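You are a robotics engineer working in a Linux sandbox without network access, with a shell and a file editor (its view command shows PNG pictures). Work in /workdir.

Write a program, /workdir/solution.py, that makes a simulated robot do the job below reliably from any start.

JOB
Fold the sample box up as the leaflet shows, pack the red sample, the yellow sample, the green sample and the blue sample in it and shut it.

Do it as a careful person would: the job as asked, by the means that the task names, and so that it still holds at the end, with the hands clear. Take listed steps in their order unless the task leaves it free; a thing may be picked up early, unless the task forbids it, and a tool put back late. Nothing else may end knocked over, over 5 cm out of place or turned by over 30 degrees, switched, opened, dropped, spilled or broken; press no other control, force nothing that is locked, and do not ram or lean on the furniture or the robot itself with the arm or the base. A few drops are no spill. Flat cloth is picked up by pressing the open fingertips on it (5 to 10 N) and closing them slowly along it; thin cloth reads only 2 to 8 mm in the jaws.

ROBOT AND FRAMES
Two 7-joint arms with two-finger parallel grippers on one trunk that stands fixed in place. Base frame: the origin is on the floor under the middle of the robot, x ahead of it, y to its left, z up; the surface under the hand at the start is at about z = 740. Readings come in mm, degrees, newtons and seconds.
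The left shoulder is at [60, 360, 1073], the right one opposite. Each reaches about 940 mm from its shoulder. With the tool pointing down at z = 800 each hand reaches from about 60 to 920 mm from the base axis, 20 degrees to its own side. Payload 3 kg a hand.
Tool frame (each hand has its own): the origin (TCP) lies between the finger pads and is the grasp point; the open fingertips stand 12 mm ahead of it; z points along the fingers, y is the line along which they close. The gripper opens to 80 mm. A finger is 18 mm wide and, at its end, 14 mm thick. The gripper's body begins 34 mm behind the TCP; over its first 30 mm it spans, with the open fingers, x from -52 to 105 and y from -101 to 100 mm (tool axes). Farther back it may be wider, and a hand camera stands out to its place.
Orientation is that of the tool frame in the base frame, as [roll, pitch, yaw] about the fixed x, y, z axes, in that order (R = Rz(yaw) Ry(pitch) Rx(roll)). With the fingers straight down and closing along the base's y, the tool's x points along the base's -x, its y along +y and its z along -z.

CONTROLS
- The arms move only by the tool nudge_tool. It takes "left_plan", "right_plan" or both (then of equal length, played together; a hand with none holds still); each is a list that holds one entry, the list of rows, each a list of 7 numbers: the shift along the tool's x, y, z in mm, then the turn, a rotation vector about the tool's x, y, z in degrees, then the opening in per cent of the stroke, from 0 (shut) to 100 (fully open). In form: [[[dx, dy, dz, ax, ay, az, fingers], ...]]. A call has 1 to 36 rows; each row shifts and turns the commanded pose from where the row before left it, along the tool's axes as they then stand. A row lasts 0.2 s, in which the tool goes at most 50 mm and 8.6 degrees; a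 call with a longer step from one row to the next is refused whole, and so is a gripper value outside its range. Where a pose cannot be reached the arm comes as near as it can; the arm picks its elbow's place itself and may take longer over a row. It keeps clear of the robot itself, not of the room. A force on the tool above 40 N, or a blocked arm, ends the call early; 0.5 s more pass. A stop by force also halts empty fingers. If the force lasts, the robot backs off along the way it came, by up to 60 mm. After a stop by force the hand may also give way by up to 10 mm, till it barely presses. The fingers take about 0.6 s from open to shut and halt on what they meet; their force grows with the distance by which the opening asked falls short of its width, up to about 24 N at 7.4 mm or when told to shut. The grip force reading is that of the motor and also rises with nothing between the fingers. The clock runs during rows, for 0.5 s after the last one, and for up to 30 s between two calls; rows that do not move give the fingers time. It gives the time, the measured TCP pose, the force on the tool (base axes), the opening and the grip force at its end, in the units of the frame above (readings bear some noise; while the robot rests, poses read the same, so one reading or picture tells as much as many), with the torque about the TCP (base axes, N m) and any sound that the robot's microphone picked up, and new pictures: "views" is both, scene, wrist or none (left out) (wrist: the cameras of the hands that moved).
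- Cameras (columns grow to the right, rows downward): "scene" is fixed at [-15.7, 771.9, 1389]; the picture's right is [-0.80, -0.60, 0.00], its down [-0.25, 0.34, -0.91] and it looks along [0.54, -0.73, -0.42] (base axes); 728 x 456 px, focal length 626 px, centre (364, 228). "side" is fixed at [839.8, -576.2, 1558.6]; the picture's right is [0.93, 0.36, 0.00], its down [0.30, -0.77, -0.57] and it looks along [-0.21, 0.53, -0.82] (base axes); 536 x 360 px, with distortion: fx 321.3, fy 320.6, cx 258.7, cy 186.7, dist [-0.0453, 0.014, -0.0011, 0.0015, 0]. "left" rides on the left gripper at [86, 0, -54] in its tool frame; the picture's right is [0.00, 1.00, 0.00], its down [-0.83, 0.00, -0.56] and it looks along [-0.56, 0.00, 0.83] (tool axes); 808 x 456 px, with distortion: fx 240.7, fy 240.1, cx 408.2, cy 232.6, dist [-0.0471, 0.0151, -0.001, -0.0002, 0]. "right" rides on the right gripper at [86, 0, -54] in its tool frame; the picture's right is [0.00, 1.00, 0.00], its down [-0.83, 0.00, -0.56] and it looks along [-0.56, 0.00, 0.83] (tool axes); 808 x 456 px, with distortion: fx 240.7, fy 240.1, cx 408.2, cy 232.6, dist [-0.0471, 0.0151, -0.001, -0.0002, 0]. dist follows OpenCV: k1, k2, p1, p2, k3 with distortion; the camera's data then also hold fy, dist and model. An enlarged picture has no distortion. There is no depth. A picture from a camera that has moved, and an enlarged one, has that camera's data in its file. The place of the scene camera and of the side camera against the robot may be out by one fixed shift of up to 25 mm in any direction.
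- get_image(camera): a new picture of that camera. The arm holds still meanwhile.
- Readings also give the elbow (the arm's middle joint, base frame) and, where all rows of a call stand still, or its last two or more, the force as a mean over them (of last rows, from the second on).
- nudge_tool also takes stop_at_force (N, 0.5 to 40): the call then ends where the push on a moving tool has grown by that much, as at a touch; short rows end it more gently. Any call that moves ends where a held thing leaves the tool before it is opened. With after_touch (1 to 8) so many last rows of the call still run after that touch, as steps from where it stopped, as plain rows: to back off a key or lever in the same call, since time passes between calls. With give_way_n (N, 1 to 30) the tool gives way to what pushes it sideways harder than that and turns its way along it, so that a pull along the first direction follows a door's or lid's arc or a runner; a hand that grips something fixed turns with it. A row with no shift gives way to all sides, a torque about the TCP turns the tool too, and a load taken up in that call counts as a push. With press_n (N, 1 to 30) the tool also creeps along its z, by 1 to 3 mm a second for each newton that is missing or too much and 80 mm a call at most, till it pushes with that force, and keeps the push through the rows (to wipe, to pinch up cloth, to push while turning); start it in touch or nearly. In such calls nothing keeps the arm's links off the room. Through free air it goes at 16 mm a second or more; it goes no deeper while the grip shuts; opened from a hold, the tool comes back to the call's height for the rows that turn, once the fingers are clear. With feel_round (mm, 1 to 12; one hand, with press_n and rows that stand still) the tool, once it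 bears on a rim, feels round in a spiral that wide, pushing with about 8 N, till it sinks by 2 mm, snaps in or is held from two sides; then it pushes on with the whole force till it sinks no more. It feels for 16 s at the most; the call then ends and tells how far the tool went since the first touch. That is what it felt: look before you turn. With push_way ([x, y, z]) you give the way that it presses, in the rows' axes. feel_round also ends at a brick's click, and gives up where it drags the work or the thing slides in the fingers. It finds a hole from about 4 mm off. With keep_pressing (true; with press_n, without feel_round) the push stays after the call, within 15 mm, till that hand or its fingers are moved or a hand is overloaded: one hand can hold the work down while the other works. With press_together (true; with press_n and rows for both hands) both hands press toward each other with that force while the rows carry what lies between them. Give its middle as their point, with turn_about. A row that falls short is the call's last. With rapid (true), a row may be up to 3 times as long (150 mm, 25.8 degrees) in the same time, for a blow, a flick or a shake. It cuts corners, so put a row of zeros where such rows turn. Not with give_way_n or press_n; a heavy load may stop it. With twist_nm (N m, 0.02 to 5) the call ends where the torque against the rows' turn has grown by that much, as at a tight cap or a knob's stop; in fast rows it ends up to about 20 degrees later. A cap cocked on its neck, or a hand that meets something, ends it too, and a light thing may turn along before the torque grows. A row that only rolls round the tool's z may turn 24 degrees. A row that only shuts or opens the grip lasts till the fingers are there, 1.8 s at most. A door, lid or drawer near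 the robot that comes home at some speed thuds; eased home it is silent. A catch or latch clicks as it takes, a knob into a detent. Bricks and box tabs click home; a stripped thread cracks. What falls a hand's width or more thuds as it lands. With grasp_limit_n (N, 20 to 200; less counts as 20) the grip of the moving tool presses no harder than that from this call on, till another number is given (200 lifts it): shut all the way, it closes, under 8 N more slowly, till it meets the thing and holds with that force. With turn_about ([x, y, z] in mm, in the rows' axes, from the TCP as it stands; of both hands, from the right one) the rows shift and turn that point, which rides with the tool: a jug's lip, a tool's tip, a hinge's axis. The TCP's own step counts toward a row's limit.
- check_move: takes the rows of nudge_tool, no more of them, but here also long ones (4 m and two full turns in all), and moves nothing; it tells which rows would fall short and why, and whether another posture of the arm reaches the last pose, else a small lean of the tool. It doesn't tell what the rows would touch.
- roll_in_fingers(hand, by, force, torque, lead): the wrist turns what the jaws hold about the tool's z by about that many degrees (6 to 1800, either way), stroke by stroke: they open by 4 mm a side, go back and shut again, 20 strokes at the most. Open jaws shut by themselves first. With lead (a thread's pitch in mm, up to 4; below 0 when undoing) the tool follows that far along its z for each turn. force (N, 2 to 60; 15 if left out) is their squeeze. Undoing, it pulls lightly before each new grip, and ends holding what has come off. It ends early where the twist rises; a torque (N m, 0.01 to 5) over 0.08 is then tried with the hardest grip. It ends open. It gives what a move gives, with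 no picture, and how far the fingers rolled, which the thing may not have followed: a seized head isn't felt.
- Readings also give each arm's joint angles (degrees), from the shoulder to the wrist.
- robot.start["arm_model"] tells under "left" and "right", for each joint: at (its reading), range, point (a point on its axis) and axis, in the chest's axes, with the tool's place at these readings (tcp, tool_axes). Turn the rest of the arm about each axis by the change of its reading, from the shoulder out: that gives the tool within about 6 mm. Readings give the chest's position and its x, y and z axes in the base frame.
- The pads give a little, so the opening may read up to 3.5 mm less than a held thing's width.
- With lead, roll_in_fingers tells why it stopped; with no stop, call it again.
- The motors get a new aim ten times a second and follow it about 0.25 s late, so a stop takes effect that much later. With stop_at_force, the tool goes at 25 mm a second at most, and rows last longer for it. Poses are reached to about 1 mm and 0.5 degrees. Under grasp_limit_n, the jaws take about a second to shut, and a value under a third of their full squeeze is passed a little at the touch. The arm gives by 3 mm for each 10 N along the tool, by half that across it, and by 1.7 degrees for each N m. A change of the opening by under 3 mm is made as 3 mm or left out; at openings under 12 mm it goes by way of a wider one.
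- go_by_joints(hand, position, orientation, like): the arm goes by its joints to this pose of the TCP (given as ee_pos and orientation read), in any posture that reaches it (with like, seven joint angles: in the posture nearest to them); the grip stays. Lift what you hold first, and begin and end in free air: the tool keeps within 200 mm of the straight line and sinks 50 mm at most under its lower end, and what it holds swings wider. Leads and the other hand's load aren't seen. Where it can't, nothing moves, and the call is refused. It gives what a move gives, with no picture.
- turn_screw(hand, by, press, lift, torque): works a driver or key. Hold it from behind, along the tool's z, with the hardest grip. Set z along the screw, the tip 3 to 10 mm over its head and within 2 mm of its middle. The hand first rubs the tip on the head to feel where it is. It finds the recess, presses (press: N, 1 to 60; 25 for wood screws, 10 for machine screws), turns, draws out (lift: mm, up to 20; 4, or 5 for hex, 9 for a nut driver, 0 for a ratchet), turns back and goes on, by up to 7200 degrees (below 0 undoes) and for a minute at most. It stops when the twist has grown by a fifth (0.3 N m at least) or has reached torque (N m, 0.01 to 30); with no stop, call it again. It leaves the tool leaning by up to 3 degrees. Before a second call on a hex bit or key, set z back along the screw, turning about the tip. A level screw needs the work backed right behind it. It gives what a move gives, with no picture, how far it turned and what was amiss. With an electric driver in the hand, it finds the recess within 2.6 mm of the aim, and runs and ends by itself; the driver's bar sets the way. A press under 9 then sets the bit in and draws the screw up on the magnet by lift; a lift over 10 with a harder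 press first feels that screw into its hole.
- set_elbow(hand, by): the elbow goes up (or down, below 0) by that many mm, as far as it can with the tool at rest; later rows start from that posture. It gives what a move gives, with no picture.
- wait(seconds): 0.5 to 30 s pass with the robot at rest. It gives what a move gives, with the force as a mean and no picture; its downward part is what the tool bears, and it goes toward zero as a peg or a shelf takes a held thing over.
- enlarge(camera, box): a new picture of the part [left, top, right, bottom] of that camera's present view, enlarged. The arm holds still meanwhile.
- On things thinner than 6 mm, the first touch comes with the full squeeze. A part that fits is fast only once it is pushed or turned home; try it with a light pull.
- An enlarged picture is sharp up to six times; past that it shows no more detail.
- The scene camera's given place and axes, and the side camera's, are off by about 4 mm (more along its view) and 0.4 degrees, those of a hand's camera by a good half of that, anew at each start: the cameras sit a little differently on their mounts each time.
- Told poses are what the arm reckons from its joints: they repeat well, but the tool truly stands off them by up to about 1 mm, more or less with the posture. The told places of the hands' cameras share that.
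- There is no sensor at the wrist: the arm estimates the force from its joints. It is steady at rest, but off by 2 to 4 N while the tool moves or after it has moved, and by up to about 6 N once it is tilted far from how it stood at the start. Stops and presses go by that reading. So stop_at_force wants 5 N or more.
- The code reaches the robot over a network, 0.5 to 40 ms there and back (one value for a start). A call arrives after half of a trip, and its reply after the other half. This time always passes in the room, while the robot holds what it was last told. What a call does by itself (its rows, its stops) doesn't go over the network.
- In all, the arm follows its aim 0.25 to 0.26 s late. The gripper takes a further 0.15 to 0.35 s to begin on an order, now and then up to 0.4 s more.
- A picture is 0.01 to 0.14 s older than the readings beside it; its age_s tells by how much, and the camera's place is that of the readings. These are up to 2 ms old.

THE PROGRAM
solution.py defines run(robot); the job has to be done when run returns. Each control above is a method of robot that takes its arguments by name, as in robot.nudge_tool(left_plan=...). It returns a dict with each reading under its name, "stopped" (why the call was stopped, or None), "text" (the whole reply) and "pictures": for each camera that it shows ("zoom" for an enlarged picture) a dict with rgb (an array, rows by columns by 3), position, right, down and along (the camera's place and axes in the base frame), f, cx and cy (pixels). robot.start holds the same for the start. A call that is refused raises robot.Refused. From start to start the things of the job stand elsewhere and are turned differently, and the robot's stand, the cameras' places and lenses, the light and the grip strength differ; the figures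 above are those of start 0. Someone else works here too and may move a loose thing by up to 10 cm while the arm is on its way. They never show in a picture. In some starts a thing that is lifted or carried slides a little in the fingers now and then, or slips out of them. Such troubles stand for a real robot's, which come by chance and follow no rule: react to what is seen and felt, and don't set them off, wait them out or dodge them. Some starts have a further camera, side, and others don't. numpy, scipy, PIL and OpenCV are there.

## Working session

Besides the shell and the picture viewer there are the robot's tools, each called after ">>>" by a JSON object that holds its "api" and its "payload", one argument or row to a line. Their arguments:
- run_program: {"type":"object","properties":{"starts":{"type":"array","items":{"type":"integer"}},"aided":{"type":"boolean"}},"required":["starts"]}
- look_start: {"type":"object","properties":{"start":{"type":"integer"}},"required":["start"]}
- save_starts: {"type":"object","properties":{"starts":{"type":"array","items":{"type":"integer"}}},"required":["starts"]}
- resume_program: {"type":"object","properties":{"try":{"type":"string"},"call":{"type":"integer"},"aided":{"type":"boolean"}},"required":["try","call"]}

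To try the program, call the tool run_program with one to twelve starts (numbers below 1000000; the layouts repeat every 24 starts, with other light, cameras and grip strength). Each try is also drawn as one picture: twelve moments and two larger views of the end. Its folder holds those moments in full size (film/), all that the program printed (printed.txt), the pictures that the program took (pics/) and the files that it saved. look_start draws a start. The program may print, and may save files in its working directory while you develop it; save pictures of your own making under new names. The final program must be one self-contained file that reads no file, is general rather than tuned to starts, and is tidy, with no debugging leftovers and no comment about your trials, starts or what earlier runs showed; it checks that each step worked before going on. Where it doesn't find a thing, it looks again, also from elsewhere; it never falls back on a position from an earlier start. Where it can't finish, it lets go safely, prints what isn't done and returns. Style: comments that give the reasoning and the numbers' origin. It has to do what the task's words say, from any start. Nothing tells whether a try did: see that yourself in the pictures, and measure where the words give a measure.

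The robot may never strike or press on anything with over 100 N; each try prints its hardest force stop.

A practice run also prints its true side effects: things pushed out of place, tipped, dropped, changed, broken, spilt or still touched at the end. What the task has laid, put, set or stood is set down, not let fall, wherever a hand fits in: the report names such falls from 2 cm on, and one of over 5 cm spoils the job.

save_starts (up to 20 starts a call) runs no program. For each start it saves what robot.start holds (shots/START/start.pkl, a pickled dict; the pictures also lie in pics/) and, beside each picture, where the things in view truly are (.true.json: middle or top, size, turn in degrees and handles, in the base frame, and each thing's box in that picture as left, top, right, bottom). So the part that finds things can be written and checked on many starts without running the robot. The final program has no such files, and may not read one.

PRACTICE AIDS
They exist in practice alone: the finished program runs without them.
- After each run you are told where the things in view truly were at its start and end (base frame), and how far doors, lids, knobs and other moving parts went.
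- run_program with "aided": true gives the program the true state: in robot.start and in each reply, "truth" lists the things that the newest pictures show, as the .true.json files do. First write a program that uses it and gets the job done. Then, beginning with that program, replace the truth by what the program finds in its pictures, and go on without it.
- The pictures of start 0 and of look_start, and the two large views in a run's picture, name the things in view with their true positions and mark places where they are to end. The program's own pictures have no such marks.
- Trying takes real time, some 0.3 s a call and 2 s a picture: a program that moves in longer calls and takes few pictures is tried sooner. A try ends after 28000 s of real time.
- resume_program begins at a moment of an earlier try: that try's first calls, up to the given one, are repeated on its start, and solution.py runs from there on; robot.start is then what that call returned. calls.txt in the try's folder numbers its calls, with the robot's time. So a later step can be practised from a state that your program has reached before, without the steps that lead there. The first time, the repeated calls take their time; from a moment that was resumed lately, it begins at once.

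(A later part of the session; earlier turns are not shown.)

```bash
cd /workdir; cat src/60* src/70*
```

```text
# ---------------------------------------------------------------------------
# Moving the arms
#
# A waypoint is (position, axes, opening in mm) in the box frame; None keeps a part
# as it is. The two arms reckon their places up to 3 mm apart, so the right arm sets
# the frame and the left one gets an offset.
# ---------------------------------------------------------------------------

HANDS = ("left", "right")
OTHER = {"left": "right", "right": "left"}
SHOULDER = {"left": vec(60, 360, 1073), "right": vec(60, -360, 1073)}
YAW_MIDDLE = {"left": -88, "right": 68}  # the last joint turns 165 degrees either way of this
TIP = 12.0          # fingertips ahead of the TCP
FINGER = 13.2       # a fingertip's thickness
FINGER_HALF = 8.75  # half its width
STIFFNESS = 2.3     # N for each mm that the aim lies under a surface
STAY = (None, None, None)


class Slipped(Trouble):
    """What the hand carried has left it."""


class OutOfReach(Trouble):
    """The arm has ended well short of its aim."""


def lean_and_yaw(hand, axes):
    """Split an orientation into a lean (rotation vector) and a yaw within the wrist's range."""
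    back = -axes[:, 2]
    across = np.cross(Z, back)
    size = np.linalg.norm(across)
    lean = across / size * np.arctan2(size, back[2]) if size > 1e-9 else np.zeros(3)
    upright = Rotation.from_rotvec(-lean).as_matrix() @ axes @ DOWN
    yaw = np.degrees(np.arctan2(upright[1, 0], upright[0, 0]))
    return lean, YAW_MIDDLE[hand] + wrap(yaw - YAW_MIDDLE[hand])


def rows_needed(hand, start, end, step, turn):
    (lean0, yaw0), (lean1, yaw1) = lean_and_yaw(hand, start[1]), lean_and_yaw(hand, end[1])
    angle = np.degrees(np.linalg.norm(lean1 - lean0)) + abs(yaw1 - yaw0)
    return int(max(1, np.ceil(np.linalg.norm(end[0] - start[0]) / step), np.ceil(angle / turn)))


def between(hand, start, end, count):
    """Poses from start to end; the yaw goes the way that stays within the wrist's range."""
    (lean0, yaw0), (lean1, yaw1) = lean_and_yaw(hand, start[1]), lean_and_yaw(hand, end[1])
    return [(start[0] + (end[0] - start[0]) * f,
             Rotation.from_rotvec(lean0 + (lean1 - lean0) * f).as_matrix() @ tool(yaw0 + (yaw1 - yaw0) * f),
             end[2]) for f in np.arange(1, count + 1) / count]


def as_rows(start, poses):
    return [[float(n) for n in (*(a[1].T @ (b[0] - a[0])),
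                                *Rotation.from_matrix(a[1].T @ b[1]).as_rotvec(degrees=True), b[2] / 0.8)]
            for a, b in zip([start] + poses, poses)]


def tip_drop(axes):
    """From the TCP to the lowest line of the fingertips, for a hand that leans edgewise."""
    return axes @ vec(-7.5 * np.clip(axes[2, 0] * 50, -1, 1), 0, TIP)


class Rig:
    def __init__(self, robot):
        self.robot = robot
        self.reading = robot.start
        self.box = Box({})
        self.mount = {hand: np.zeros(8) for hand in HANDS}
        self.sink = {hand: 0.0 for hand in HANDS}  # how much too high each arm reckons itself
        self.aim = {hand: (*self.told(hand), float(np.clip(self.width(hand), 0, 80))) for hand in HANDS}
        self.clicks = 0

    # -- readings --

    def note(self, reply):
        if "left_ee_pos" in reply:
            self.reading = reply
        self.clicks += sum(line.count("click") for line in reply["text"].splitlines()
                           if line.startswith("heard"))
        return reply

    def told(self, hand):
        return (vec(*self.reading[hand + "_ee_pos"]),
                Rotation.from_euler("xyz", self.reading[hand + "_orientation"], degrees=True).as_matrix())

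    def offset(self, hand):
        return vec(*self.mount[hand][6:], -self.sink[hand])

    def at(self, hand):
        """The measured TCP in the box frame."""
        return self.box.from_base(self.told(hand)[0] + self.offset(hand))

    def aimed(self, hand):
        """The commanded waypoint."""
        position, axes, opening = self.aim[hand]
        return self.box.from_base(position + self.offset(hand)), self.box.axes.T @ axes, opening

    def width(self, hand):
        return self.reading[hand + "_width"]

    def force(self, hand):
        return self.box.axes.T @ vec(*self.reading[hand + "_ft_force"])

    def local(self, position, axes, opening=None):
        """A waypoint from a pose in the base frame."""
        return self.box.from_base(position), self.box.axes.T @ axes, opening

    def view(self, hand):
        picture = self.note(self.robot.get_image(camera=hand))["pictures"][hand]
        own, other = ((self.told(h)[0] + self.offset(h), self.told(h)[1], self.width(h))
                      for h in (hand, OTHER[hand]))
        return View(picture, self.mount[hand], own, other)

    def wait(self, seconds):
        self.note(self.robot.wait(seconds=seconds))

    # -- motion --

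    def sync(self, hand):
        """Count further rows from where the hand really is, which cancels its lag."""
        self.aim[hand] = (*self.told(hand), self.aim[hand][2])

    def resolve(self, hand, waypoint, last):
        position, axes, opening = waypoint
        return (last[0] if position is None else self.box.to_base(position) - self.offset(hand),
                last[1] if axes is None else self.box.axes @ axes,
                last[2] if opening is None else float(opening))

    def paths(self, routes, step, turn):
        """One pose for each row; hands that move together reach their waypoints together."""
        paths = {hand: [self.aim[hand]] for hand in routes}
        for waypoints in zip(*routes.values()):
            ends = {h: self.resolve(h, w, paths[h][-1]) for h, w in zip(routes, waypoints)}
            count = max(rows_needed(h, paths[h][-1], ends[h], step, turn) for h in routes)
            for hand in routes:
                paths[hand] += between(hand, paths[hand][-1], ends[hand], count)
        return {hand: path[1:] for hand, path in paths.items()}

    def go_both(self, routes, step=40, turn=8, hold=0, carrying=False, **options):
        """Move through waypoints at step mm a row, then stand for hold rows.

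        Returns whether a touch asked for with stop_at_force has ended the move.
        """
        paths = {h: path + path[-1:] * hold for h, path in self.paths(routes, step, turn).items()}
        resumed = 0
        while all(paths.values()):
            plans = {h + "_plan": [as_rows(self.aim[h], path[:36])] for h, path in paths.items()}
            reply = self.note(self.robot.nudge_tool(**plans, **options))
            stopped, done = reply["stopped"], 36
            fell_short = "short by" in reply["text"]
            for hand, path in paths.items():
                self.aim[hand] = path[:36][-1]
                position, axes = self.told(hand)
                off = np.linalg.norm(position - self.aim[hand][0])
                twisted = np.degrees(Rotation.from_matrix(axes.T @ self.aim[hand][1]).magnitude())
                # Under the 40 N that stop it, the arm gives by 17 mm at most.
                if stopped or fell_short or off > 25 or "press_n" in options:
                    self.sync(hand)
                if fell_short and not stopped and (off > 12 or twisted > 4):
                    raise OutOfReach(f"the {hand} hand cannot reach its place")
            if stopped and "left the tool" in stopped:
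                if carrying:
                    raise Slipped(stopped)
                # Card that slides off a finger is reported like a lost load: carry on.
                resumed += 1
                row = re.search(r"row (\d+)", stopped)
                done = int(row.group(1)) - 1 if row else 0
                if resumed > 8:
                    raise Trouble(stopped)
            elif stopped and "stop_at_force" in options and "its limit" not in stopped:
                return True
            elif stopped:
                raise Trouble(stopped)
            paths = {hand: path[done:] for hand, path in paths.items()}
        return False

    def unwind(self, hand):
        """With the upper arm upright, joints 1 and 3 share an axis and drift against each other
        from move to move, till the elbow swings in to the trunk. Turn them back."""
        joints = self.reading[hand + "_joint angles"]
        if abs(joints[0]) > 30 and abs(joints[1]) < 25:
            with suppress(self.robot.Refused):
                self.note(self.robot.go_by_joints(
                    hand=hand, position=self.reading[hand + "_ee_pos"],
                    orientation=self.reading[hand + "_orientation"],
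                    like=[0, abs(joints[1]), wrap(joints[0] + joints[2]), joints[3], 0, *joints[5:]]))
                self.sync(hand)

    def elbow_out(self, hand):
        """Each forearm bulges by 85 mm toward the other; an elbow swung outward turns that away."""
        line = unit(wrist_centre(hand, *self.told(hand)) - SHOULDER[hand])
        upper = vec(*self.reading[hand + "_elbow"]) - SHOULDER[hand]
        radius = upper - line * (upper @ line)
        swing, side = (33, 1) if hand == "left" else (20, -1)
        drop = radius[2] - np.linalg.norm(radius) * np.hypot(*line[:2]) * cos_sin(swing)[0]
        if drop > 3 and side * radius @ np.cross(Z, line) > 0:
            with suppress(self.robot.Refused):
                self.note(self.robot.set_elbow(hand=hand, by=-float(drop)))

    def reaches(self, hand, route):
        """Whether the robot says that the hand can follow this route."""
        rows = as_rows(self.aim[hand], self.paths({hand: route}, 200, 45)[hand])
        return "would fall short" not in self.robot.check_move(**{hand + "_plan": [rows]})["text"]

    def go(self, hand, *waypoints, **options):
        return self.go_both({hand: waypoints}, **options)

    def shift(self, hand, by, **options):
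        return self.go(hand, (self.aimed(hand)[0] + by, None, None), **options)

    def grip(self, hand, opening, **options):
        self.go(hand, (None, None, opening), hold=3, **options)

    def rise(self, hand, height, **options):
        """Straight up, so that no finger drags over the card; a stretched arm goes as far as it can."""
        with suppress(OutOfReach):
            self.shift(hand, max(0.0, height - self.aimed(hand)[0][2]) * Z, **options)

    def hover(self, hand, waypoint, height, **options):
        """Up, then across to stand over a waypoint."""
        here, (position, axes, opening) = self.aimed(hand)[0], waypoint
        height = max(height, position[2])
        over = (vec(*position[:2], height), axes, opening)
        try:
            self.go(hand, (vec(*here[:2], max(height, here[2])), None, None), over, **options)
        except OutOfReach:  # what it lost on the way up, it makes good here
            self.go(hand, over, **options)

    def descend(self, hand, waypoint):
        """Down onto a waypoint, feeling the last of the way: a sample may have come to lie there."""
        position, axes, opening = waypoint
        above = min(self.aimed(hand)[0][2], max(position[2] + 15, SAMPLE_HEIGHT + 2 * TIP))
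        self.go(hand, (vec(*position[:2], above), axes, opening), step=25)
        self.sync(hand)
        # Meeting the table at 25 mm/s is a blow of 40 N, so the last 6 mm go slowly.
        last = sweep(lambda height: (position + height * Z, axes, opening), 7.5, 0, 5)
        if self.go(hand, *last, step=5, stop_at_force=10) and self.at(hand)[2] > position[2] + 5:
            raise Trouble(f"something lies under the {hand} hand")

    def way(self, hand, direction):
        return [float(n) for n in self.aimed(hand)[1].T @ unit(direction)]


def let_go(rig, carrier=None):
    """Set down and release what is held, then lift both hands together, which keeps the arms apart."""
    for hand in HANDS:
        rig.sync(hand)
        width = rig.width(hand)
        with suppress(Trouble):
            if hand == carrier:
                if rig.aim[hand][2] == 0 and width > SAMPLE_WIDTH - 9:
                    rig.go(hand, (vec(*rig.at(hand)[:2], TIP), None, None), step=5, stop_at_force=6)
                rig.grip(hand, min(80, width + 8))
            elif 1 < width < 45:  # folded card springs open in the jaws and would hang on
                rig.grip(hand, width + 30)
    lift = np.clip(150 - min(rig.at(hand)[2] for hand in HANDS), 30, 140)
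    for move in (vec(0, 0, lift), vec(0, 60, 0)):
        with suppress(Trouble):
            rig.go_both({hand: [(rig.aimed(hand)[0] + move * vec(1, side, 1), None, None)]
                         for hand, side in zip(HANDS, (1, -1))}, step=15)
# ---------------------------------------------------------------------------
# Looking
# ---------------------------------------------------------------------------

PLACE = {"x": 4, "y": 4, "yaw": 2}


def borne_out(box, views, which=ALL_RIMS, share=0.6, least=25):
    """A right fit finds over nine edge points in ten, a wrong place under half."""
    found, expected = support(box, views, which)
    return expected >= least and found > share * expected


def fit_box(box, views, scans):
    """The box as these views show it, or None. scans maps doubtful creases to their ranges."""
    doubtful = rims_carried_by(scans)
    free = {**PLACE, **{name: 3 for name in box.state if name in PANELS}, **dict.fromkeys(scans, 8)}
    for search in (False, True):
        if search:
            box = relocate(box, views, 120, 120, 40)
        box = refine(box, views, PLACE, which=ALL_RIMS[~doubtful])
        fit = refine(box, views, free, (8, 5, 3, 2) if scans else (4, 3, 2))
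        if not all(borne_out(fit, views, ALL_RIMS[rims_carried_by([name])], 0.93, 8) for name in scans):
            others = [refine(other, views, free, (4, 3, 2)) for other in scan_creases(box, views, scans)]
            # What was expected has a start of five points.
            fit = max([fit] + others, key=lambda trial: merit(trial, views) + 5 * (trial is fit))
        if borne_out(fit, views):
            return fit
    return None


def glance(rig, hands, scans=None):
    """Bring the box up to date from where the hands are. Returns how far it moved, or None."""
    views = [rig.view(hand) for hand in hands]
    box = fit_box(rig.box, views, scans or {})
    if box is None:
        return None
    marks = [(0, -150, 0), (0, 150, 0)]
    moved = np.linalg.norm(box.to_base(marks) - rig.box.to_base(marks), axis=1).max()
    # Part of the box, seen from close by, can match at a wrong place: a shift has to be plain.
    if moved > 5 and not borne_out(box, views, share=0.85):
        return None
    rig.box = box
    return moved


def stand_clear(rig, hand):
    """Up and to the hand's own side, over nothing that stands tall."""
    if hand == "left" and rig.at("right")[1] > 100:  # it has reached across for a sample
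        stand_clear(rig, "right")
    side = 1 if hand == "left" else -1
    rig.rise(hand, 150)
    place = vec(520, rig.box["y"] + 30 + side * 300, rig.box["z"] + 260)
    rig.hover(hand, rig.local(place, DOWN), 0)
    rig.unwind(hand)


def inspect(rig, scans=None, height=190):
    """Look the whole box over with the right hand's camera, from more sides if need be."""
    stand_clear(rig, "left")
    views = []
    for yaw in (0, 90, 180, 45):
        rig.hover("right", (vec(-20, -50, height), tool(yaw), 80), height, hold=1)
        rig.unwind("right")
        views.insert(0, rig.view("right"))
        box = fit_box(rig.box, views[:2], scans or {}) if len(views) > 1 else None
        if box:
            rig.box = box
            return views
    raise Trouble("the box is not to be seen")


def come_over(rig, hand, waypoint, height=110):
    """Stand over a waypoint and look once more, since the box may have been moved meanwhile."""
    for _ in range(3):
        rig.hover(hand, waypoint, height, hold=1)
        moved = glance(rig, [hand])
        if moved is None or moved < 5:
            return


def hold_down(rig, hand, u, v, axes, opening=80, newtons=27, top=CARD, height=110):
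    """Pin the card with the fingertips, and stay so: the arm is a spring."""
    touch = vec(u, v, top) - tip_drop(axes)
    come_over(rig, hand, (touch, axes, opening), height)
    rig.elbow_out(hand)
    rig.descend(hand, (touch + 2 * Z, axes, opening))
    unloaded = rig.force(hand)[2]
    rig.go(hand, (touch - 0.8 * newtons / STIFFNESS * Z, None, None), step=3, hold=2)
    if abs(rig.at(hand)[2] - touch[2]) > 4:
        raise Trouble(f"the {hand} hand does not find the card where it should be")
    missing = newtons - (rig.force(hand)[2] - min(unloaded, 0))
    rig.shift(hand, -np.clip(missing / STIFFNESS, 0, 6) * Z, step=2, hold=1)


def feel_height(rig, hand, u, v, axes):
    """How much higher than reckoned the flat card lies, by a touch."""
    come_over(rig, hand, (vec(u, v, 40), axes, 80), 90)
    rig.go(hand, (vec(u, v, 40), None, None), step=25)
    if not rig.go(hand, (vec(u, v, -10), None, None), step=3, stop_at_force=7):
        raise Trouble("no table under the box")
    rig.shift(hand, -4 * Z, step=2, hold=1)
    error = rig.at(hand)[2] - TIP - CARD
    rig.rise(hand, 90)
    return error


def calibrate(rig, hand, position, yaws):
    """Views of the flat blank with the wrist turned, which part the camera's errors from its place."""
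    views = []
    for yaw in yaws:
        rig.hover(hand, (position, tool(yaw), 80), position[2], hold=1)
        views.append(rig.view(hand))
    return views


def fit_camera(rig, hand, views):
    """Fit a hand's camera and the blank together; None if they do not agree in every view."""
    box = refine(rig.box, views, {"x": 10, "y": 10, "yaw": 3}, (12, 8, 5, 3, 2), [rig.mount[hand]])
    if all(borne_out(box, [view]) for view in views):
        return box
    rig.mount[hand][:] = 0
    return None


def find_blank(rig):
    """Find the flat blank, which lies in front of the right arm with its lid to the right."""
    for x, y in ((560, -300), (560, -150), (620, -420)):
        rig.go_both({"left": [rig.local(vec(560, y + 450, 1050), DOWN, 80)],
                     "right": [rig.local(vec(x, y, 1050), DOWN, 80)]}, hold=1)
        views = [rig.view("right"), rig.view("left")]
        guess = Box({"x": x + 120, "y": y + 150, "z": rig.box["z"], "yaw": 0})
        box = relocate(guess, views[:1], 150, 280, 45)
        found, expected = support(box, views[:1], reach=5.0)
        if found > 0.6 * expected > 60:
            rig.box = box
            # Shut, the fingers hide other parts of the table than open.
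            rig.go_both({hand: [(None, None, 0)] for hand in HANDS}, hold=4)
            return views + [rig.view(hand) for hand in HANDS]
    raise Trouble("the flat box is not to be seen")


def survey(rig):
    """Find the blank, the table's height and both cameras' errors. Returns the views from above."""
    rig.box = Box({"z": 740.0})  # the height given for the table, until it has been touched
    for _ in range(3):
        overview = find_blank(rig)
        stand_clear(rig, "left")
        views = calibrate(rig, "right", vec(-20, -50, 180), (0, 180, 90))
        box = fit_camera(rig, "right", views)
        if box is None:
            continue
        rig.box = box
        rig.box = box.changed({"z": box["z"] + feel_height(rig, "right", 0, 0, tool(90))})
        rig.box = fit_camera(rig, "right", views) or rig.box
        stand_clear(rig, "right")
        box = fit_camera(rig, "left", calibrate(rig, "left", vec(-70, 150, 180), (0, -180, -90)))
        if box is not None and np.linalg.norm(rig.box.origin - box.origin) < 7:
            rig.mount["left"][6:] += (rig.box.origin - box.origin)[:2]
            return overview
    raise Trouble("the cameras' pictures of the flat box do not agree")
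```

```bash
cd /workdir; cat src/65* src/72*
```

```text
# ---------------------------------------------------------------------------
# Planning how a sample is taken and where it is put
# ---------------------------------------------------------------------------

# Two rows of two. The 19 mm between the rows take a finger opened by 3 mm, and the
# rows keep clear of the inner wall (v = 64) and of the back ears.
SLOTS = {"red": (40, -23), "yellow": (40, 21), "green": (-40, -23), "blue": (-40, 21)}
LAST_RESORT = 25  # a cost above that of the most awkward grasp


class Grasp:
    """A way to take a sample, given in the sample's frame.

    The hand may lean about its closing line (pitch) or a little across it (roll), grip
    off the middle, or come askew or aside, so that the closing jaws bring the sample into line.
    """

    def __init__(self, endwise, flipped, pitch, roll, offset, askew, aside):
        yaw = 90 * endwise + 180 * flipped
        self.axes = rot(Z, yaw) @ rot(Y, pitch) @ rot(X, roll) @ DOWN
        # The walls are straight up to 20 mm; an end is solid only at the arch above them.
        self.point = vec(0, offset, 24) if endwise else vec(offset, 0, 20)
        self.endwise, self.askew, self.aside = endwise, askew, aside
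        self.size = SAMPLE_LENGTH if endwise else SAMPLE_WIDTH
        self.openings = (80,) if endwise or aside else (60,) if askew else (50, 38)
        # Only a plain grip with the palm nearly level fits into the box.
        self.packs = not (endwise or roll or offset or askew or aside) and abs(pitch) <= 10
        self.cost = (abs(pitch) + abs(askew)) / 10 + (abs(roll) + abs(aside)) / 5 + abs(offset) / 20 + 6 * endwise

    def held(self, sample):
        """The tool's pose with the sample in its jaws. Upside down, its arch lies low."""
        lower = 7 * (self.endwise and abs(wrap(sample.roll)) > 135)
        return sample.to_base(self.point - lower * Z), sample.axes @ self.axes

    def before(self, sample):
        position, axes = self.held(sample)
        axes = rot(Z, self.askew) @ axes
        return position + self.aside * axes[:, 1] * (1, 1, 0), axes

    def fits(self):
        """Whether the palm and the open fingers miss the sample itself."""
        palm = lattice([-24, 0, 24], [-12, 0, 12], [-34]) @ self.axes.T + self.point
        position, axes = self.before(Sample((0, 0, 0), 0))
        pads = lattice([-9, 0, 9], [-0.5, 0.5], [-10, 0, TIP]) * (1, self.openings[0], 1) @ axes.T + position
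        return (np.all((palm[:, 2] > SAMPLE_HEIGHT + 3) | (np.abs(palm[:, 0]) > SAMPLE_LENGTH / 2 + 3))
                and np.all(np.max(np.abs(pads[:, :2]) - (SAMPLE_LENGTH / 2, SAMPLE_WIDTH / 2), 1) > 3))


def make_grasps():
    pitches, rolls = range(-40, 41, 10), [-10, 0, 10]
    ways = np.vstack([
        lattice([0], [0, 1], pitches, rolls, [-18, 0, 18], range(-40, 41, 20), [0]),
        lattice([1], [0, 1], pitches, rolls, [-6, 0, 6], [0], [0]),
        # The arm reaches furthest with the hand leaning by 45 degrees, and by a sample's very end.
        lattice([0], [0, 1], [-46, -39, -32, 32, 39, 46], [-6, 0, 6], [-30, 30], range(-60, 61, 10),
                range(-24, 25, 12))])
    return sorted((g for g in (Grasp(*way) for way in ways) if g.fits()), key=lambda g: g.cost)


GRASPS = make_grasps()
HAND_POINTS = np.vstack([
    lattice(np.linspace(-24, 24, 5), np.linspace(-100, 100, 21), [-34]),             # palm
    lattice([-32, 32], np.linspace(-102, 102, 9), [-55, -95]),                       # body
    lattice([-52], [-17, 0, 17], [-46, -80]),                                        # its plug
    lattice([74, 97], [-15, 0, 15], [-47]), lattice([112], [-15, 0, 15], [-68]),     # camera
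    [(48 * c, 48 * s, z) for c, s in map(cos_sin, range(0, 360, 45)) for z in (-120, -170, -230)]])
BALL = 62 * np.array([(c * r, s * r, z) for c, s in map(cos_sin, range(0, 360, 45))
                      for r, z in ((1, 0), (0.7, -0.7))])


def finger_points(opening):
    """The outer faces of the fingers, which flare from 18 mm above the tip."""
    profile = [(1, TIP), (7, TIP), (FINGER, TIP), (19, -14), (25, -22)]
    return np.array([(x, s * (opening / 2 + y), z) for y, z in profile for s in (-1, 1) for x in (-9, 0, 9)])


def wrist_centre(hand, position, axes):
    """From the arm model: 207 mm behind the TCP and 88 mm aside, toward the shoulder."""
    flange = position - 207 * axes[:, 2]
    toward = SHOULDER[hand] + 200 * Z - flange
    return flange + 88 * unit(toward - axes[:, 2] * (toward @ axes[:, 2]))


def arm_points(hand, position, axes, opening):
    wrist = wrist_centre(hand, position, axes)
    forearm = wrist + 130 * unit(SHOULDER[hand] + 200 * Z - wrist)
    return np.vstack([np.vstack([HAND_POINTS, finger_points(opening)]) @ axes.T + position,
                      wrist + BALL, forearm + BALL])


def stretch(hand, position, axes):
    """How far the wrist is from the shoulder; 715 mm with the arm straight."""
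    return np.linalg.norm(wrist_centre(hand, position, axes) - SHOULDER[hand])


def within_reach(hand, position, axes):
    if not 320 < stretch(hand, position, axes) < 707:
        return False
    bearing = np.degrees(np.arctan2(*(position - SHOULDER[hand])[1::-1]))
    last_joint = lean_and_yaw(hand, axes)[1] - YAW_MIDDLE[hand] - bearing + (-22 if hand == "left" else 22)
    return abs(last_joint) < 140


class Clearance:
    """Heights of all that a hand must miss, widened by a bare, a tight and a roomy margin."""

    def __init__(self, table, box, samples):
        self.level = table.level
        loose = np.zeros(GRID.shape[:2], np.float32)
        for solid, axes, origin, _ in box.solids():
            low, high = solid.outline.min(0), solid.outline.max(0)
            points = lattice(np.arange(low[0], high[0] + 1, 3), np.arange(low[1], high[1] + 1, 3), [0])
            points = points[solid.holds(points)] @ axes.T + origin
            np.maximum.at(loose, cells(points), points[:, 2] + CARD / 2 - self.level)
        for sample in samples:
            points = sample.to_base(lattice(np.linspace(-35, 35, 25), np.linspace(-11, 11, 9), [SAMPLE_HEIGHT]))
            np.maximum.at(loose, cells(points), points[:, 2] - self.level)
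        fixed = table.heights.astype(np.float32)
        self.bare, self.tight, self.roomy = (np.maximum(cv2.dilate(loose, disc(near)), cv2.dilate(fixed, disc(far)))
                                             for near, far in ((4, 0), (4, 8), (12, 24)))

    def above(self, heights, points, gap):
        return np.all(points[:, 2] - self.level > heights[cells(points)] + gap)

    def cost(self, hand, position, axes, opening):
        """0 with room and reach to spare, more if either is tight, None if the arm cannot stand there."""
        if not within_reach(hand, position, axes):
            return None
        points = arm_points(hand, position, axes, opening)
        if not self.above(self.bare, points, 2):
            return None
        return (LAST_RESORT * (not self.above(self.tight, points, 2)) + 3 * (not self.above(self.roomy, points, 2))
                + 4 * (stretch(hand, position, axes) > 698))

    def passes(self, hand, position, axes, opening):
        """Whether the arm, and a sample that may hang in its jaws, go by with room to spare."""
        load = lattice(np.linspace(-40, 40, 9), np.linspace(-40, 40, 9), [-30]) + position
        return self.above(self.tight, np.vstack([arm_points(hand, position, axes, opening), load]), 10)


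def holds_on(sample, clearance, grasps=GRASPS, enough=10):
    """The plainest ways to take a sample: (cost, hand, grasp, opening)."""
    ways = []
    for grasp in grasps:
        if len(ways) >= enough and grasp.cost > ways[enough - 1][0]:
            break
        for hand in HANDS:
            costs = [(clearance.cost(hand, *grasp.before(sample), opening), opening) for opening in grasp.openings]
            costs = [(cost + 0.5 * (opening < 50), opening) for cost, opening in costs if cost is not None]
            if costs:
                cost, opening = min(costs)
                ways.append((cost + grasp.cost, hand, grasp, opening))
        ways.sort(key=lambda way: way[0])
    return ways[:enough]


def free_place(name, box, others):
    """The place in the box, nearest to a slot, where a sample and the fingers miss the others."""
    needs = np.vstack([lattice(np.linspace(-36, 36, 13), [-12, 0, 12], [0]),
                       lattice([-9, 0, 9], [-28, -20, 20, 28], [0])])

    def detour(place):
        return min(np.linalg.norm(place[:2] - slot) + 10 * (own != name) for own, slot in SLOTS.items()) + place[2]

    for u, v, yaw in sorted(lattice(range(-72, 73, 4), range(-47, 48, 4), [0, 90]), key=detour):
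        place = Sample(box.to_base((u, v, CARD)), box["yaw"] + yaw)
        points = place.to_base(needs)
        if np.all(np.abs(box.from_base(points)[:, :2]) < (84, 60)) and not any(s.covers(points) for s in others):
            return place
    raise Trouble(f"no room in the box for the {name} sample")


def plan_into_box(sample, place, clearance):
    """Plans (hand, grasp, opening, target) that take a sample straight to its place."""
    plans = []
    for cost, hand, grasp, opening in holds_on(sample, clearance, [g for g in GRASPS if g.packs]):
        for target in (Sample(place.foot, place.yaw + turn, 0, sample.roll) for turn in (0, 180)):
            if cost < LAST_RESORT and within_reach(hand, *grasp.held(target)):
                turn = np.diff([lean_and_yaw(hand, grasp.held(s)[1])[1] for s in (sample, target)])[0]
                plans.append((cost + abs(turn) / 180, (hand, grasp, opening, target)))
    return [plan for _, plan in sorted(plans, key=lambda p: p[0])]


def plan_to_park(sample, table, clearance, busy):
    """Plans that set a sample down outside the busy area, best where the right hand can pack it."""
    ways = holds_on(sample, clearance)
    free = ~busy & (clearance.roomy < CARD / 2)
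    upright = [grasp for grasp in GRASPS if grasp.cost == 0]
    footprint = lattice(np.linspace(-36, 36, 7), [-12, 0, 12], [0])
    spots = []
    for x, y, yaw in lattice(np.arange(table.edge + 25, table.edge + 420, 15),
                             np.arange(table.left_end - 25, table.left_end - 420, -15), range(0, 180, 30)):
        spot = Sample((x, y, table.level), yaw)
        corners = spot.to_base(footprint)
        if ways and free[cells(corners)].all() and all(table.holds(c, 12) for c in corners[[0, 2, -3, -1]]):
            again = [cost + 4 * (hand == "left") for hand in HANDS for grasp in upright
                     for cost in [clearance.cost(hand, *grasp.held(spot), 50)] if cost is not None]
            spots.append((min(again, default=7) + np.linalg.norm(spot.foot - sample.foot) / 150, spot))
    plans = []
    for spot_cost, spot in sorted(spots, key=lambda s: s[0]):
        for cost, hand, grasp, opening in ways:
            for target in (Sample(spot.foot, spot.yaw + turn, 0, sample.roll) for turn in (0, 180)):
                room = clearance.cost(hand, *grasp.held(target), opening)
                if room is not None and room < LAST_RESORT:
                    plans.append((cost + spot_cost + room, (hand, grasp, opening, target)))
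        if len(plans) > 60:
            break
    return [plan for _, plan in sorted(plans, key=lambda p: p[0])]


def busy_area(start, work, margin=8):
    """Cells that the blank sweeps on its way to the work place, or fingers visit there."""
    blank = lattice(np.arange(-140, 141, 3), np.arange(-290, 173, 3), [0])
    blank = blank[in_blank(blank)]
    busy = np.zeros(GRID.shape[:2], bool)
    for f in np.linspace(0, 1, 12):
        busy[cells(start.changed({k: start[k] + f * (work[k] - start[k]) for k in "xy"}).to_base(blank))] = True
        busy[cells(work.changed({"yaw": f * start["yaw"]}).to_base(blank))] = True
    u, v, _ = np.moveaxis(work.from_base(np.dstack([GRID, GRID[..., 0]])), -1, 0)
    busy |= (np.abs(u) < 260) & (v < -30)    # the sides' and wings' work
    busy |= (np.abs(u) < 140) & (v < 125)    # the ears'
    busy |= (np.abs(u) < 12) & (v < 206)     # the inner wall's
    return ndimage.binary_dilation(busy, disc(margin))


def in_the_way(sample, busy):
    return busy[cells(sample.to_base(lattice(np.linspace(-36, 36, 7), [-12, 12], [0])))].any()


def choose_work_place(table, box, samples):
    """Where to fold: square to the robot, in reach of both arms and with room all round.

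    The far wing is out of reach beyond x = 620. The hands stand out 260 mm past the
    middle at the front wall, the fingers 330 mm at the lid, and beyond y = -215 the left
    arm nears its full stretch. Within that, as few samples as may be should need moving.
    """
    x = np.clip(table.edge + 70, 595, 620)
    high = min(table.left_end - 260, -150)
    low = min(high, max(table.right_end + 330, -215))

    def bother(work):
        busy = busy_area(box, work)
        return sum(in_the_way(sample, busy) for sample in samples) + abs(work["y"] + 170) / 200

    return min((box.changed({"x": x, "y": y, "yaw": 0.0}) for y in np.linspace(low, high, 5)), key=bother)
# ---------------------------------------------------------------------------
# Moving the samples
# ---------------------------------------------------------------------------

class Job:
    """All that is known of the table and the samples."""

    def __init__(self, robot):
        self.rig = Rig(robot)
        self.table = self.work = None
        self.samples = {}

    def others(self, name):
        return [sample for other, sample in self.samples.items() if other != name]

    def clearance(self, without=None):
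        """The open lid may be brushed: a crease springs back from 12 degrees."""
        box = self.rig.box
        return Clearance(self.table, box.changed({"back": max(0, box["back"] - 10)}), self.others(without))

    def is_packed(self, name):
        """Within the walls, and low enough for the lid."""
        points = self.rig.box.from_base(self.samples[name].faces())
        return np.all(np.abs(points) < (HALF_U + 3, HALF_V, WALL))

    def box_is_empty(self):
        return not any(self.is_packed(name) for name in HUES)

    def see(self, name, views, near=None):
        """Update a sample from these views. Returns whether it was found."""
        def plausible(foot):
            """On the job's own table, short of the tray of pots at its right end."""
            return (self.table.holds(foot, -25) and foot[1] > self.table.right_end + 30
                    and (near is None or np.linalg.norm((foot - near)[:2]) < 140))

        found = find_sample(name, views, self.rig.box, self.table.level, plausible)
        if found:
            self.samples[name] = found
        return found is not None


def stand_aside(rig, hand):
    """Out of the other hand's way, wherever on the table that works."""
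    side = 1 if hand == "left" else -1
    rig.rise(hand, HIGH + 50)
    rig.hover(hand, rig.local(vec(440, side * 470, rig.box["z"] + HIGH + 50), DOWN), 0)
    rig.unwind(hand)


def search(job, name):
    """Look for a sample from above: round the box, then from place to place along the table."""
    rig, table = job.rig, job.table
    places = [(rig.box["x"] - 20, rig.box["y"] + 150, yaw) for yaw in (0, -90)]
    places += [(table.edge + x, table.left_end + y, yaw) for x, y, yaw in
               ((40, -90, 0), (40, -300, 0), (130, -200, 60), (130, -200, -60), (40, -500, 0))]
    views = []
    for x, y, yaw in places:
        hand = "right" if y < 50 else "left"
        stand_aside(rig, OTHER[hand])
        rig.hover(hand, rig.local(vec(x, y, table.level + 300), tool(yaw), 80), 300, hold=1)
        views = [rig.view(hand)] + views[:1]
        if len(views) > 1 and (job.see(name, views) or job.see(name, views[:1])):
            return
    raise Trouble(f"the {name} sample is not to be seen")


def travel_height(hand, start, end, clearance, least):
    """The lowest height at which the hand, and a sample under it, miss everything on their way."""
    count = rows_needed(hand, start, end, 15, 10)
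    for height in np.arange(least, 330, 20):
        ends = [(vec(*pose[0][:2], clearance.level + height), *pose[1:]) for pose in (start, end)]
        if all(clearance.passes(hand, *pose) for pose in between(hand, *ends, count)):
            return height
    return 330


def come_above(job, name, hand, grasp, opening):
    """Stand over a sample and see it from close by. Returns whether it still lies as planned for."""
    rig, planned = job.rig, job.samples[name]
    position, axes = grasp.before(planned)
    stand_aside(rig, OTHER[hand])
    height = travel_height(hand, rig.aim[hand], (position, axes, opening), job.clearance(), 150)
    rig.hover(hand, rig.local(position, axes, 80), height)
    views = []
    for above in (130, 65):
        rig.go(hand, rig.local(position + above * Z, axes, 80), step=25, hold=1)
        views.insert(0, rig.view(hand))
    if not (job.see(name, views, planned.foot) or job.see(name, views[:1], planned.foot)):
        rig.rise(hand, height)
        search(job, name)
        return False
    # A sample looks alike from either end; keep the end that the plan counts on.
    seen = job.samples[name]
    seen = job.samples[name] = seen.reversed() if abs(wrap(seen.yaw - planned.yaw)) > 90 else seen
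    return np.linalg.norm(seen.foot - planned.foot) < 10 and seen.axes[:, 0] @ planned.axes[:, 0] > cos_sin(15)[0]


def bring(rig, hand, pose, clearance):
    """Carry the sample to this pose of the tool and lower it till it bears. Returns whether it is down."""
    width = rig.width(hand)
    height = travel_height(hand, (*rig.aim[hand][:2], width), (*pose, width), clearance, 40)
    position, axes, _ = waypoint = rig.local(*pose)
    rig.rise(hand, height, step=10, carrying=True)
    rig.hover(hand, waypoint, height, step=25, turn=6, hold=1, carrying=True)
    if np.all(np.abs(position[:2]) < (HALF_U, HALF_V)):
        glance(rig, [hand])
    if rig.width(hand) < SAMPLE_WIDTH - 9:
        raise Slipped("the jaws are empty")
    rig.go(hand, (vec(*position[:2], min(height, position[2] + RIM + 10)), axes, None), step=10, carrying=True)
    rig.sync(hand)
    rig.go(hand, (position - 8 * Z, axes, None), step=4, stop_at_force=6, carrying=True)
    # Having slid in the fingers, it may touch a little early; on a wall or a neighbour, by 25 mm or more.
    return rig.at(hand)[2] < position[2] + 18


def carry(job, name, plan):
    """Take a sample and set it down at the plan's target, or else where it was. Returns whether it got there."""
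    rig, (hand, grasp, opening, target) = job.rig, plan
    if not come_above(job, name, hand, grasp, opening):
        return False
    sample, clearance = job.samples[name], job.clearance(name)
    position, axes, _ = waypoint = rig.local(*grasp.before(sample), opening)
    rig.go(hand, (position + 55 * Z, axes, opening), hold=3)
    if rig.go(hand, waypoint, step=5, stop_at_force=10):
        raise Trouble("the fingers do not get down round it")
    rig.grip(hand, 0)
    width = rig.width(hand)
    if not -9 < width - grasp.size < 10 + abs(grasp.askew) / 2:
        raise Trouble("it is not in the jaws")
    for place in (target, sample):
        if bring(rig, hand, grasp.held(place), clearance):
            break
    rig.grip(hand, min(80, rig.width(hand) + 8))
    rig.rise(hand, 110, step=12)
    job.samples[name] = place
    rig.grip(hand, 80)
    if not job.see(name, [rig.view(hand)], place.foot):
        search(job, name)
    return place is target


def move_sample(job, name, plan):
    """Carry a sample; if that goes wrong, find out where it is now. Returns whether it went well."""
    try:
        return carry(job, name, plan)
    except Trouble as trouble:
        print(f"moving the {name} sample: {trouble}")
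    let_go(job.rig, carrier=plan[0])
    job.rig.grip(plan[0], 80)
    if not job.see(name, [job.rig.view(plan[0])]):
        search(job, name)
    return False


def feasible(job, name, plans):
    """The first plan whose poses the arm itself says it reaches, or None."""
    rig, sample = job.rig, job.samples[name]
    for plan in plans[:8]:
        hand, grasp, opening, target = plan
        stand_aside(rig, OTHER[hand])
        route = [rig.local(position + above * Z, axes, opening)
                 for position, axes in (grasp.before(sample), grasp.held(target)) for above in (110, 0, 110)]
        if rig.reaches(hand, route):
            return plan
    return None


def clear_the_way(job):
    """Set aside the samples that lie where the blank or the fingers will come."""
    tight, busy = (busy_area(job.rig.box, job.work, margin) for margin in (8, 16))
    for _ in range(10):
        names = [name for name, sample in job.samples.items() if in_the_way(sample, tight)]
        if not names:
            return
        for name in sorted(names, key=lambda name: -job.samples[name].foot[1]):
            plan = feasible(job, name, plan_to_park(job.samples[name], job.table, job.clearance(name), busy))
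            if plan:
                move_sample(job, name, plan)
                break
    raise Trouble("a sample stays in the way")


def follow_samples(job, views):
    """Note the samples that have moved. From over the box, a place is good to a twelfth of its distance."""
    for name, known in list(job.samples.items()):
        doubt = np.linalg.norm(known.foot - job.rig.box.origin) / 12
        if job.see(name, views, known.foot) and np.linalg.norm(job.samples[name].foot - known.foot) < doubt:
            job.samples[name] = known


def make_way(job, name):
    """For a sample that cannot go straight into the box: put it somewhere better, or else its neighbour."""
    box, foot = job.rig.box, job.samples[name].foot
    busy = np.zeros(GRID.shape[:2], bool)
    busy[cells(box.to_base(lattice(range(-115, 116, 2), range(-300, 96, 2), [0])))] = True
    distance = {other: np.linalg.norm(sample.foot - foot) for other, sample in job.samples.items()}
    for other in sorted(distance, key=distance.get):
        if distance[other] < 130 and not job.is_packed(other):
            plan = feasible(job, other, plan_to_park(job.samples[other], job.table, job.clearance(other), busy))
            if plan:
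                move_sample(job, other, plan)
                return
            busy |= np.linalg.norm(GRID - foot[:2], axis=2) < 150
    search(job, name)


def pack(job, name):
    """Put a sample into the box. One that falls in is taken again and set down, if the fingers get at it."""
    rig, settled = job.rig, True
    for _ in range(10):
        if settled and job.is_packed(name):
            return
        place = free_place(name, rig.box, job.others(name))
        plan = feasible(job, name, plan_into_box(job.samples[name], place, job.clearance(name)))
        if plan:
            settled = move_sample(job, name, plan)
            follow_samples(job, inspect(rig, LEANING, HIGH))
        elif job.is_packed(name):
            return
        else:
            make_way(job, name)
    if not job.is_packed(name):
        raise Trouble(f"packing the {name} sample")
```

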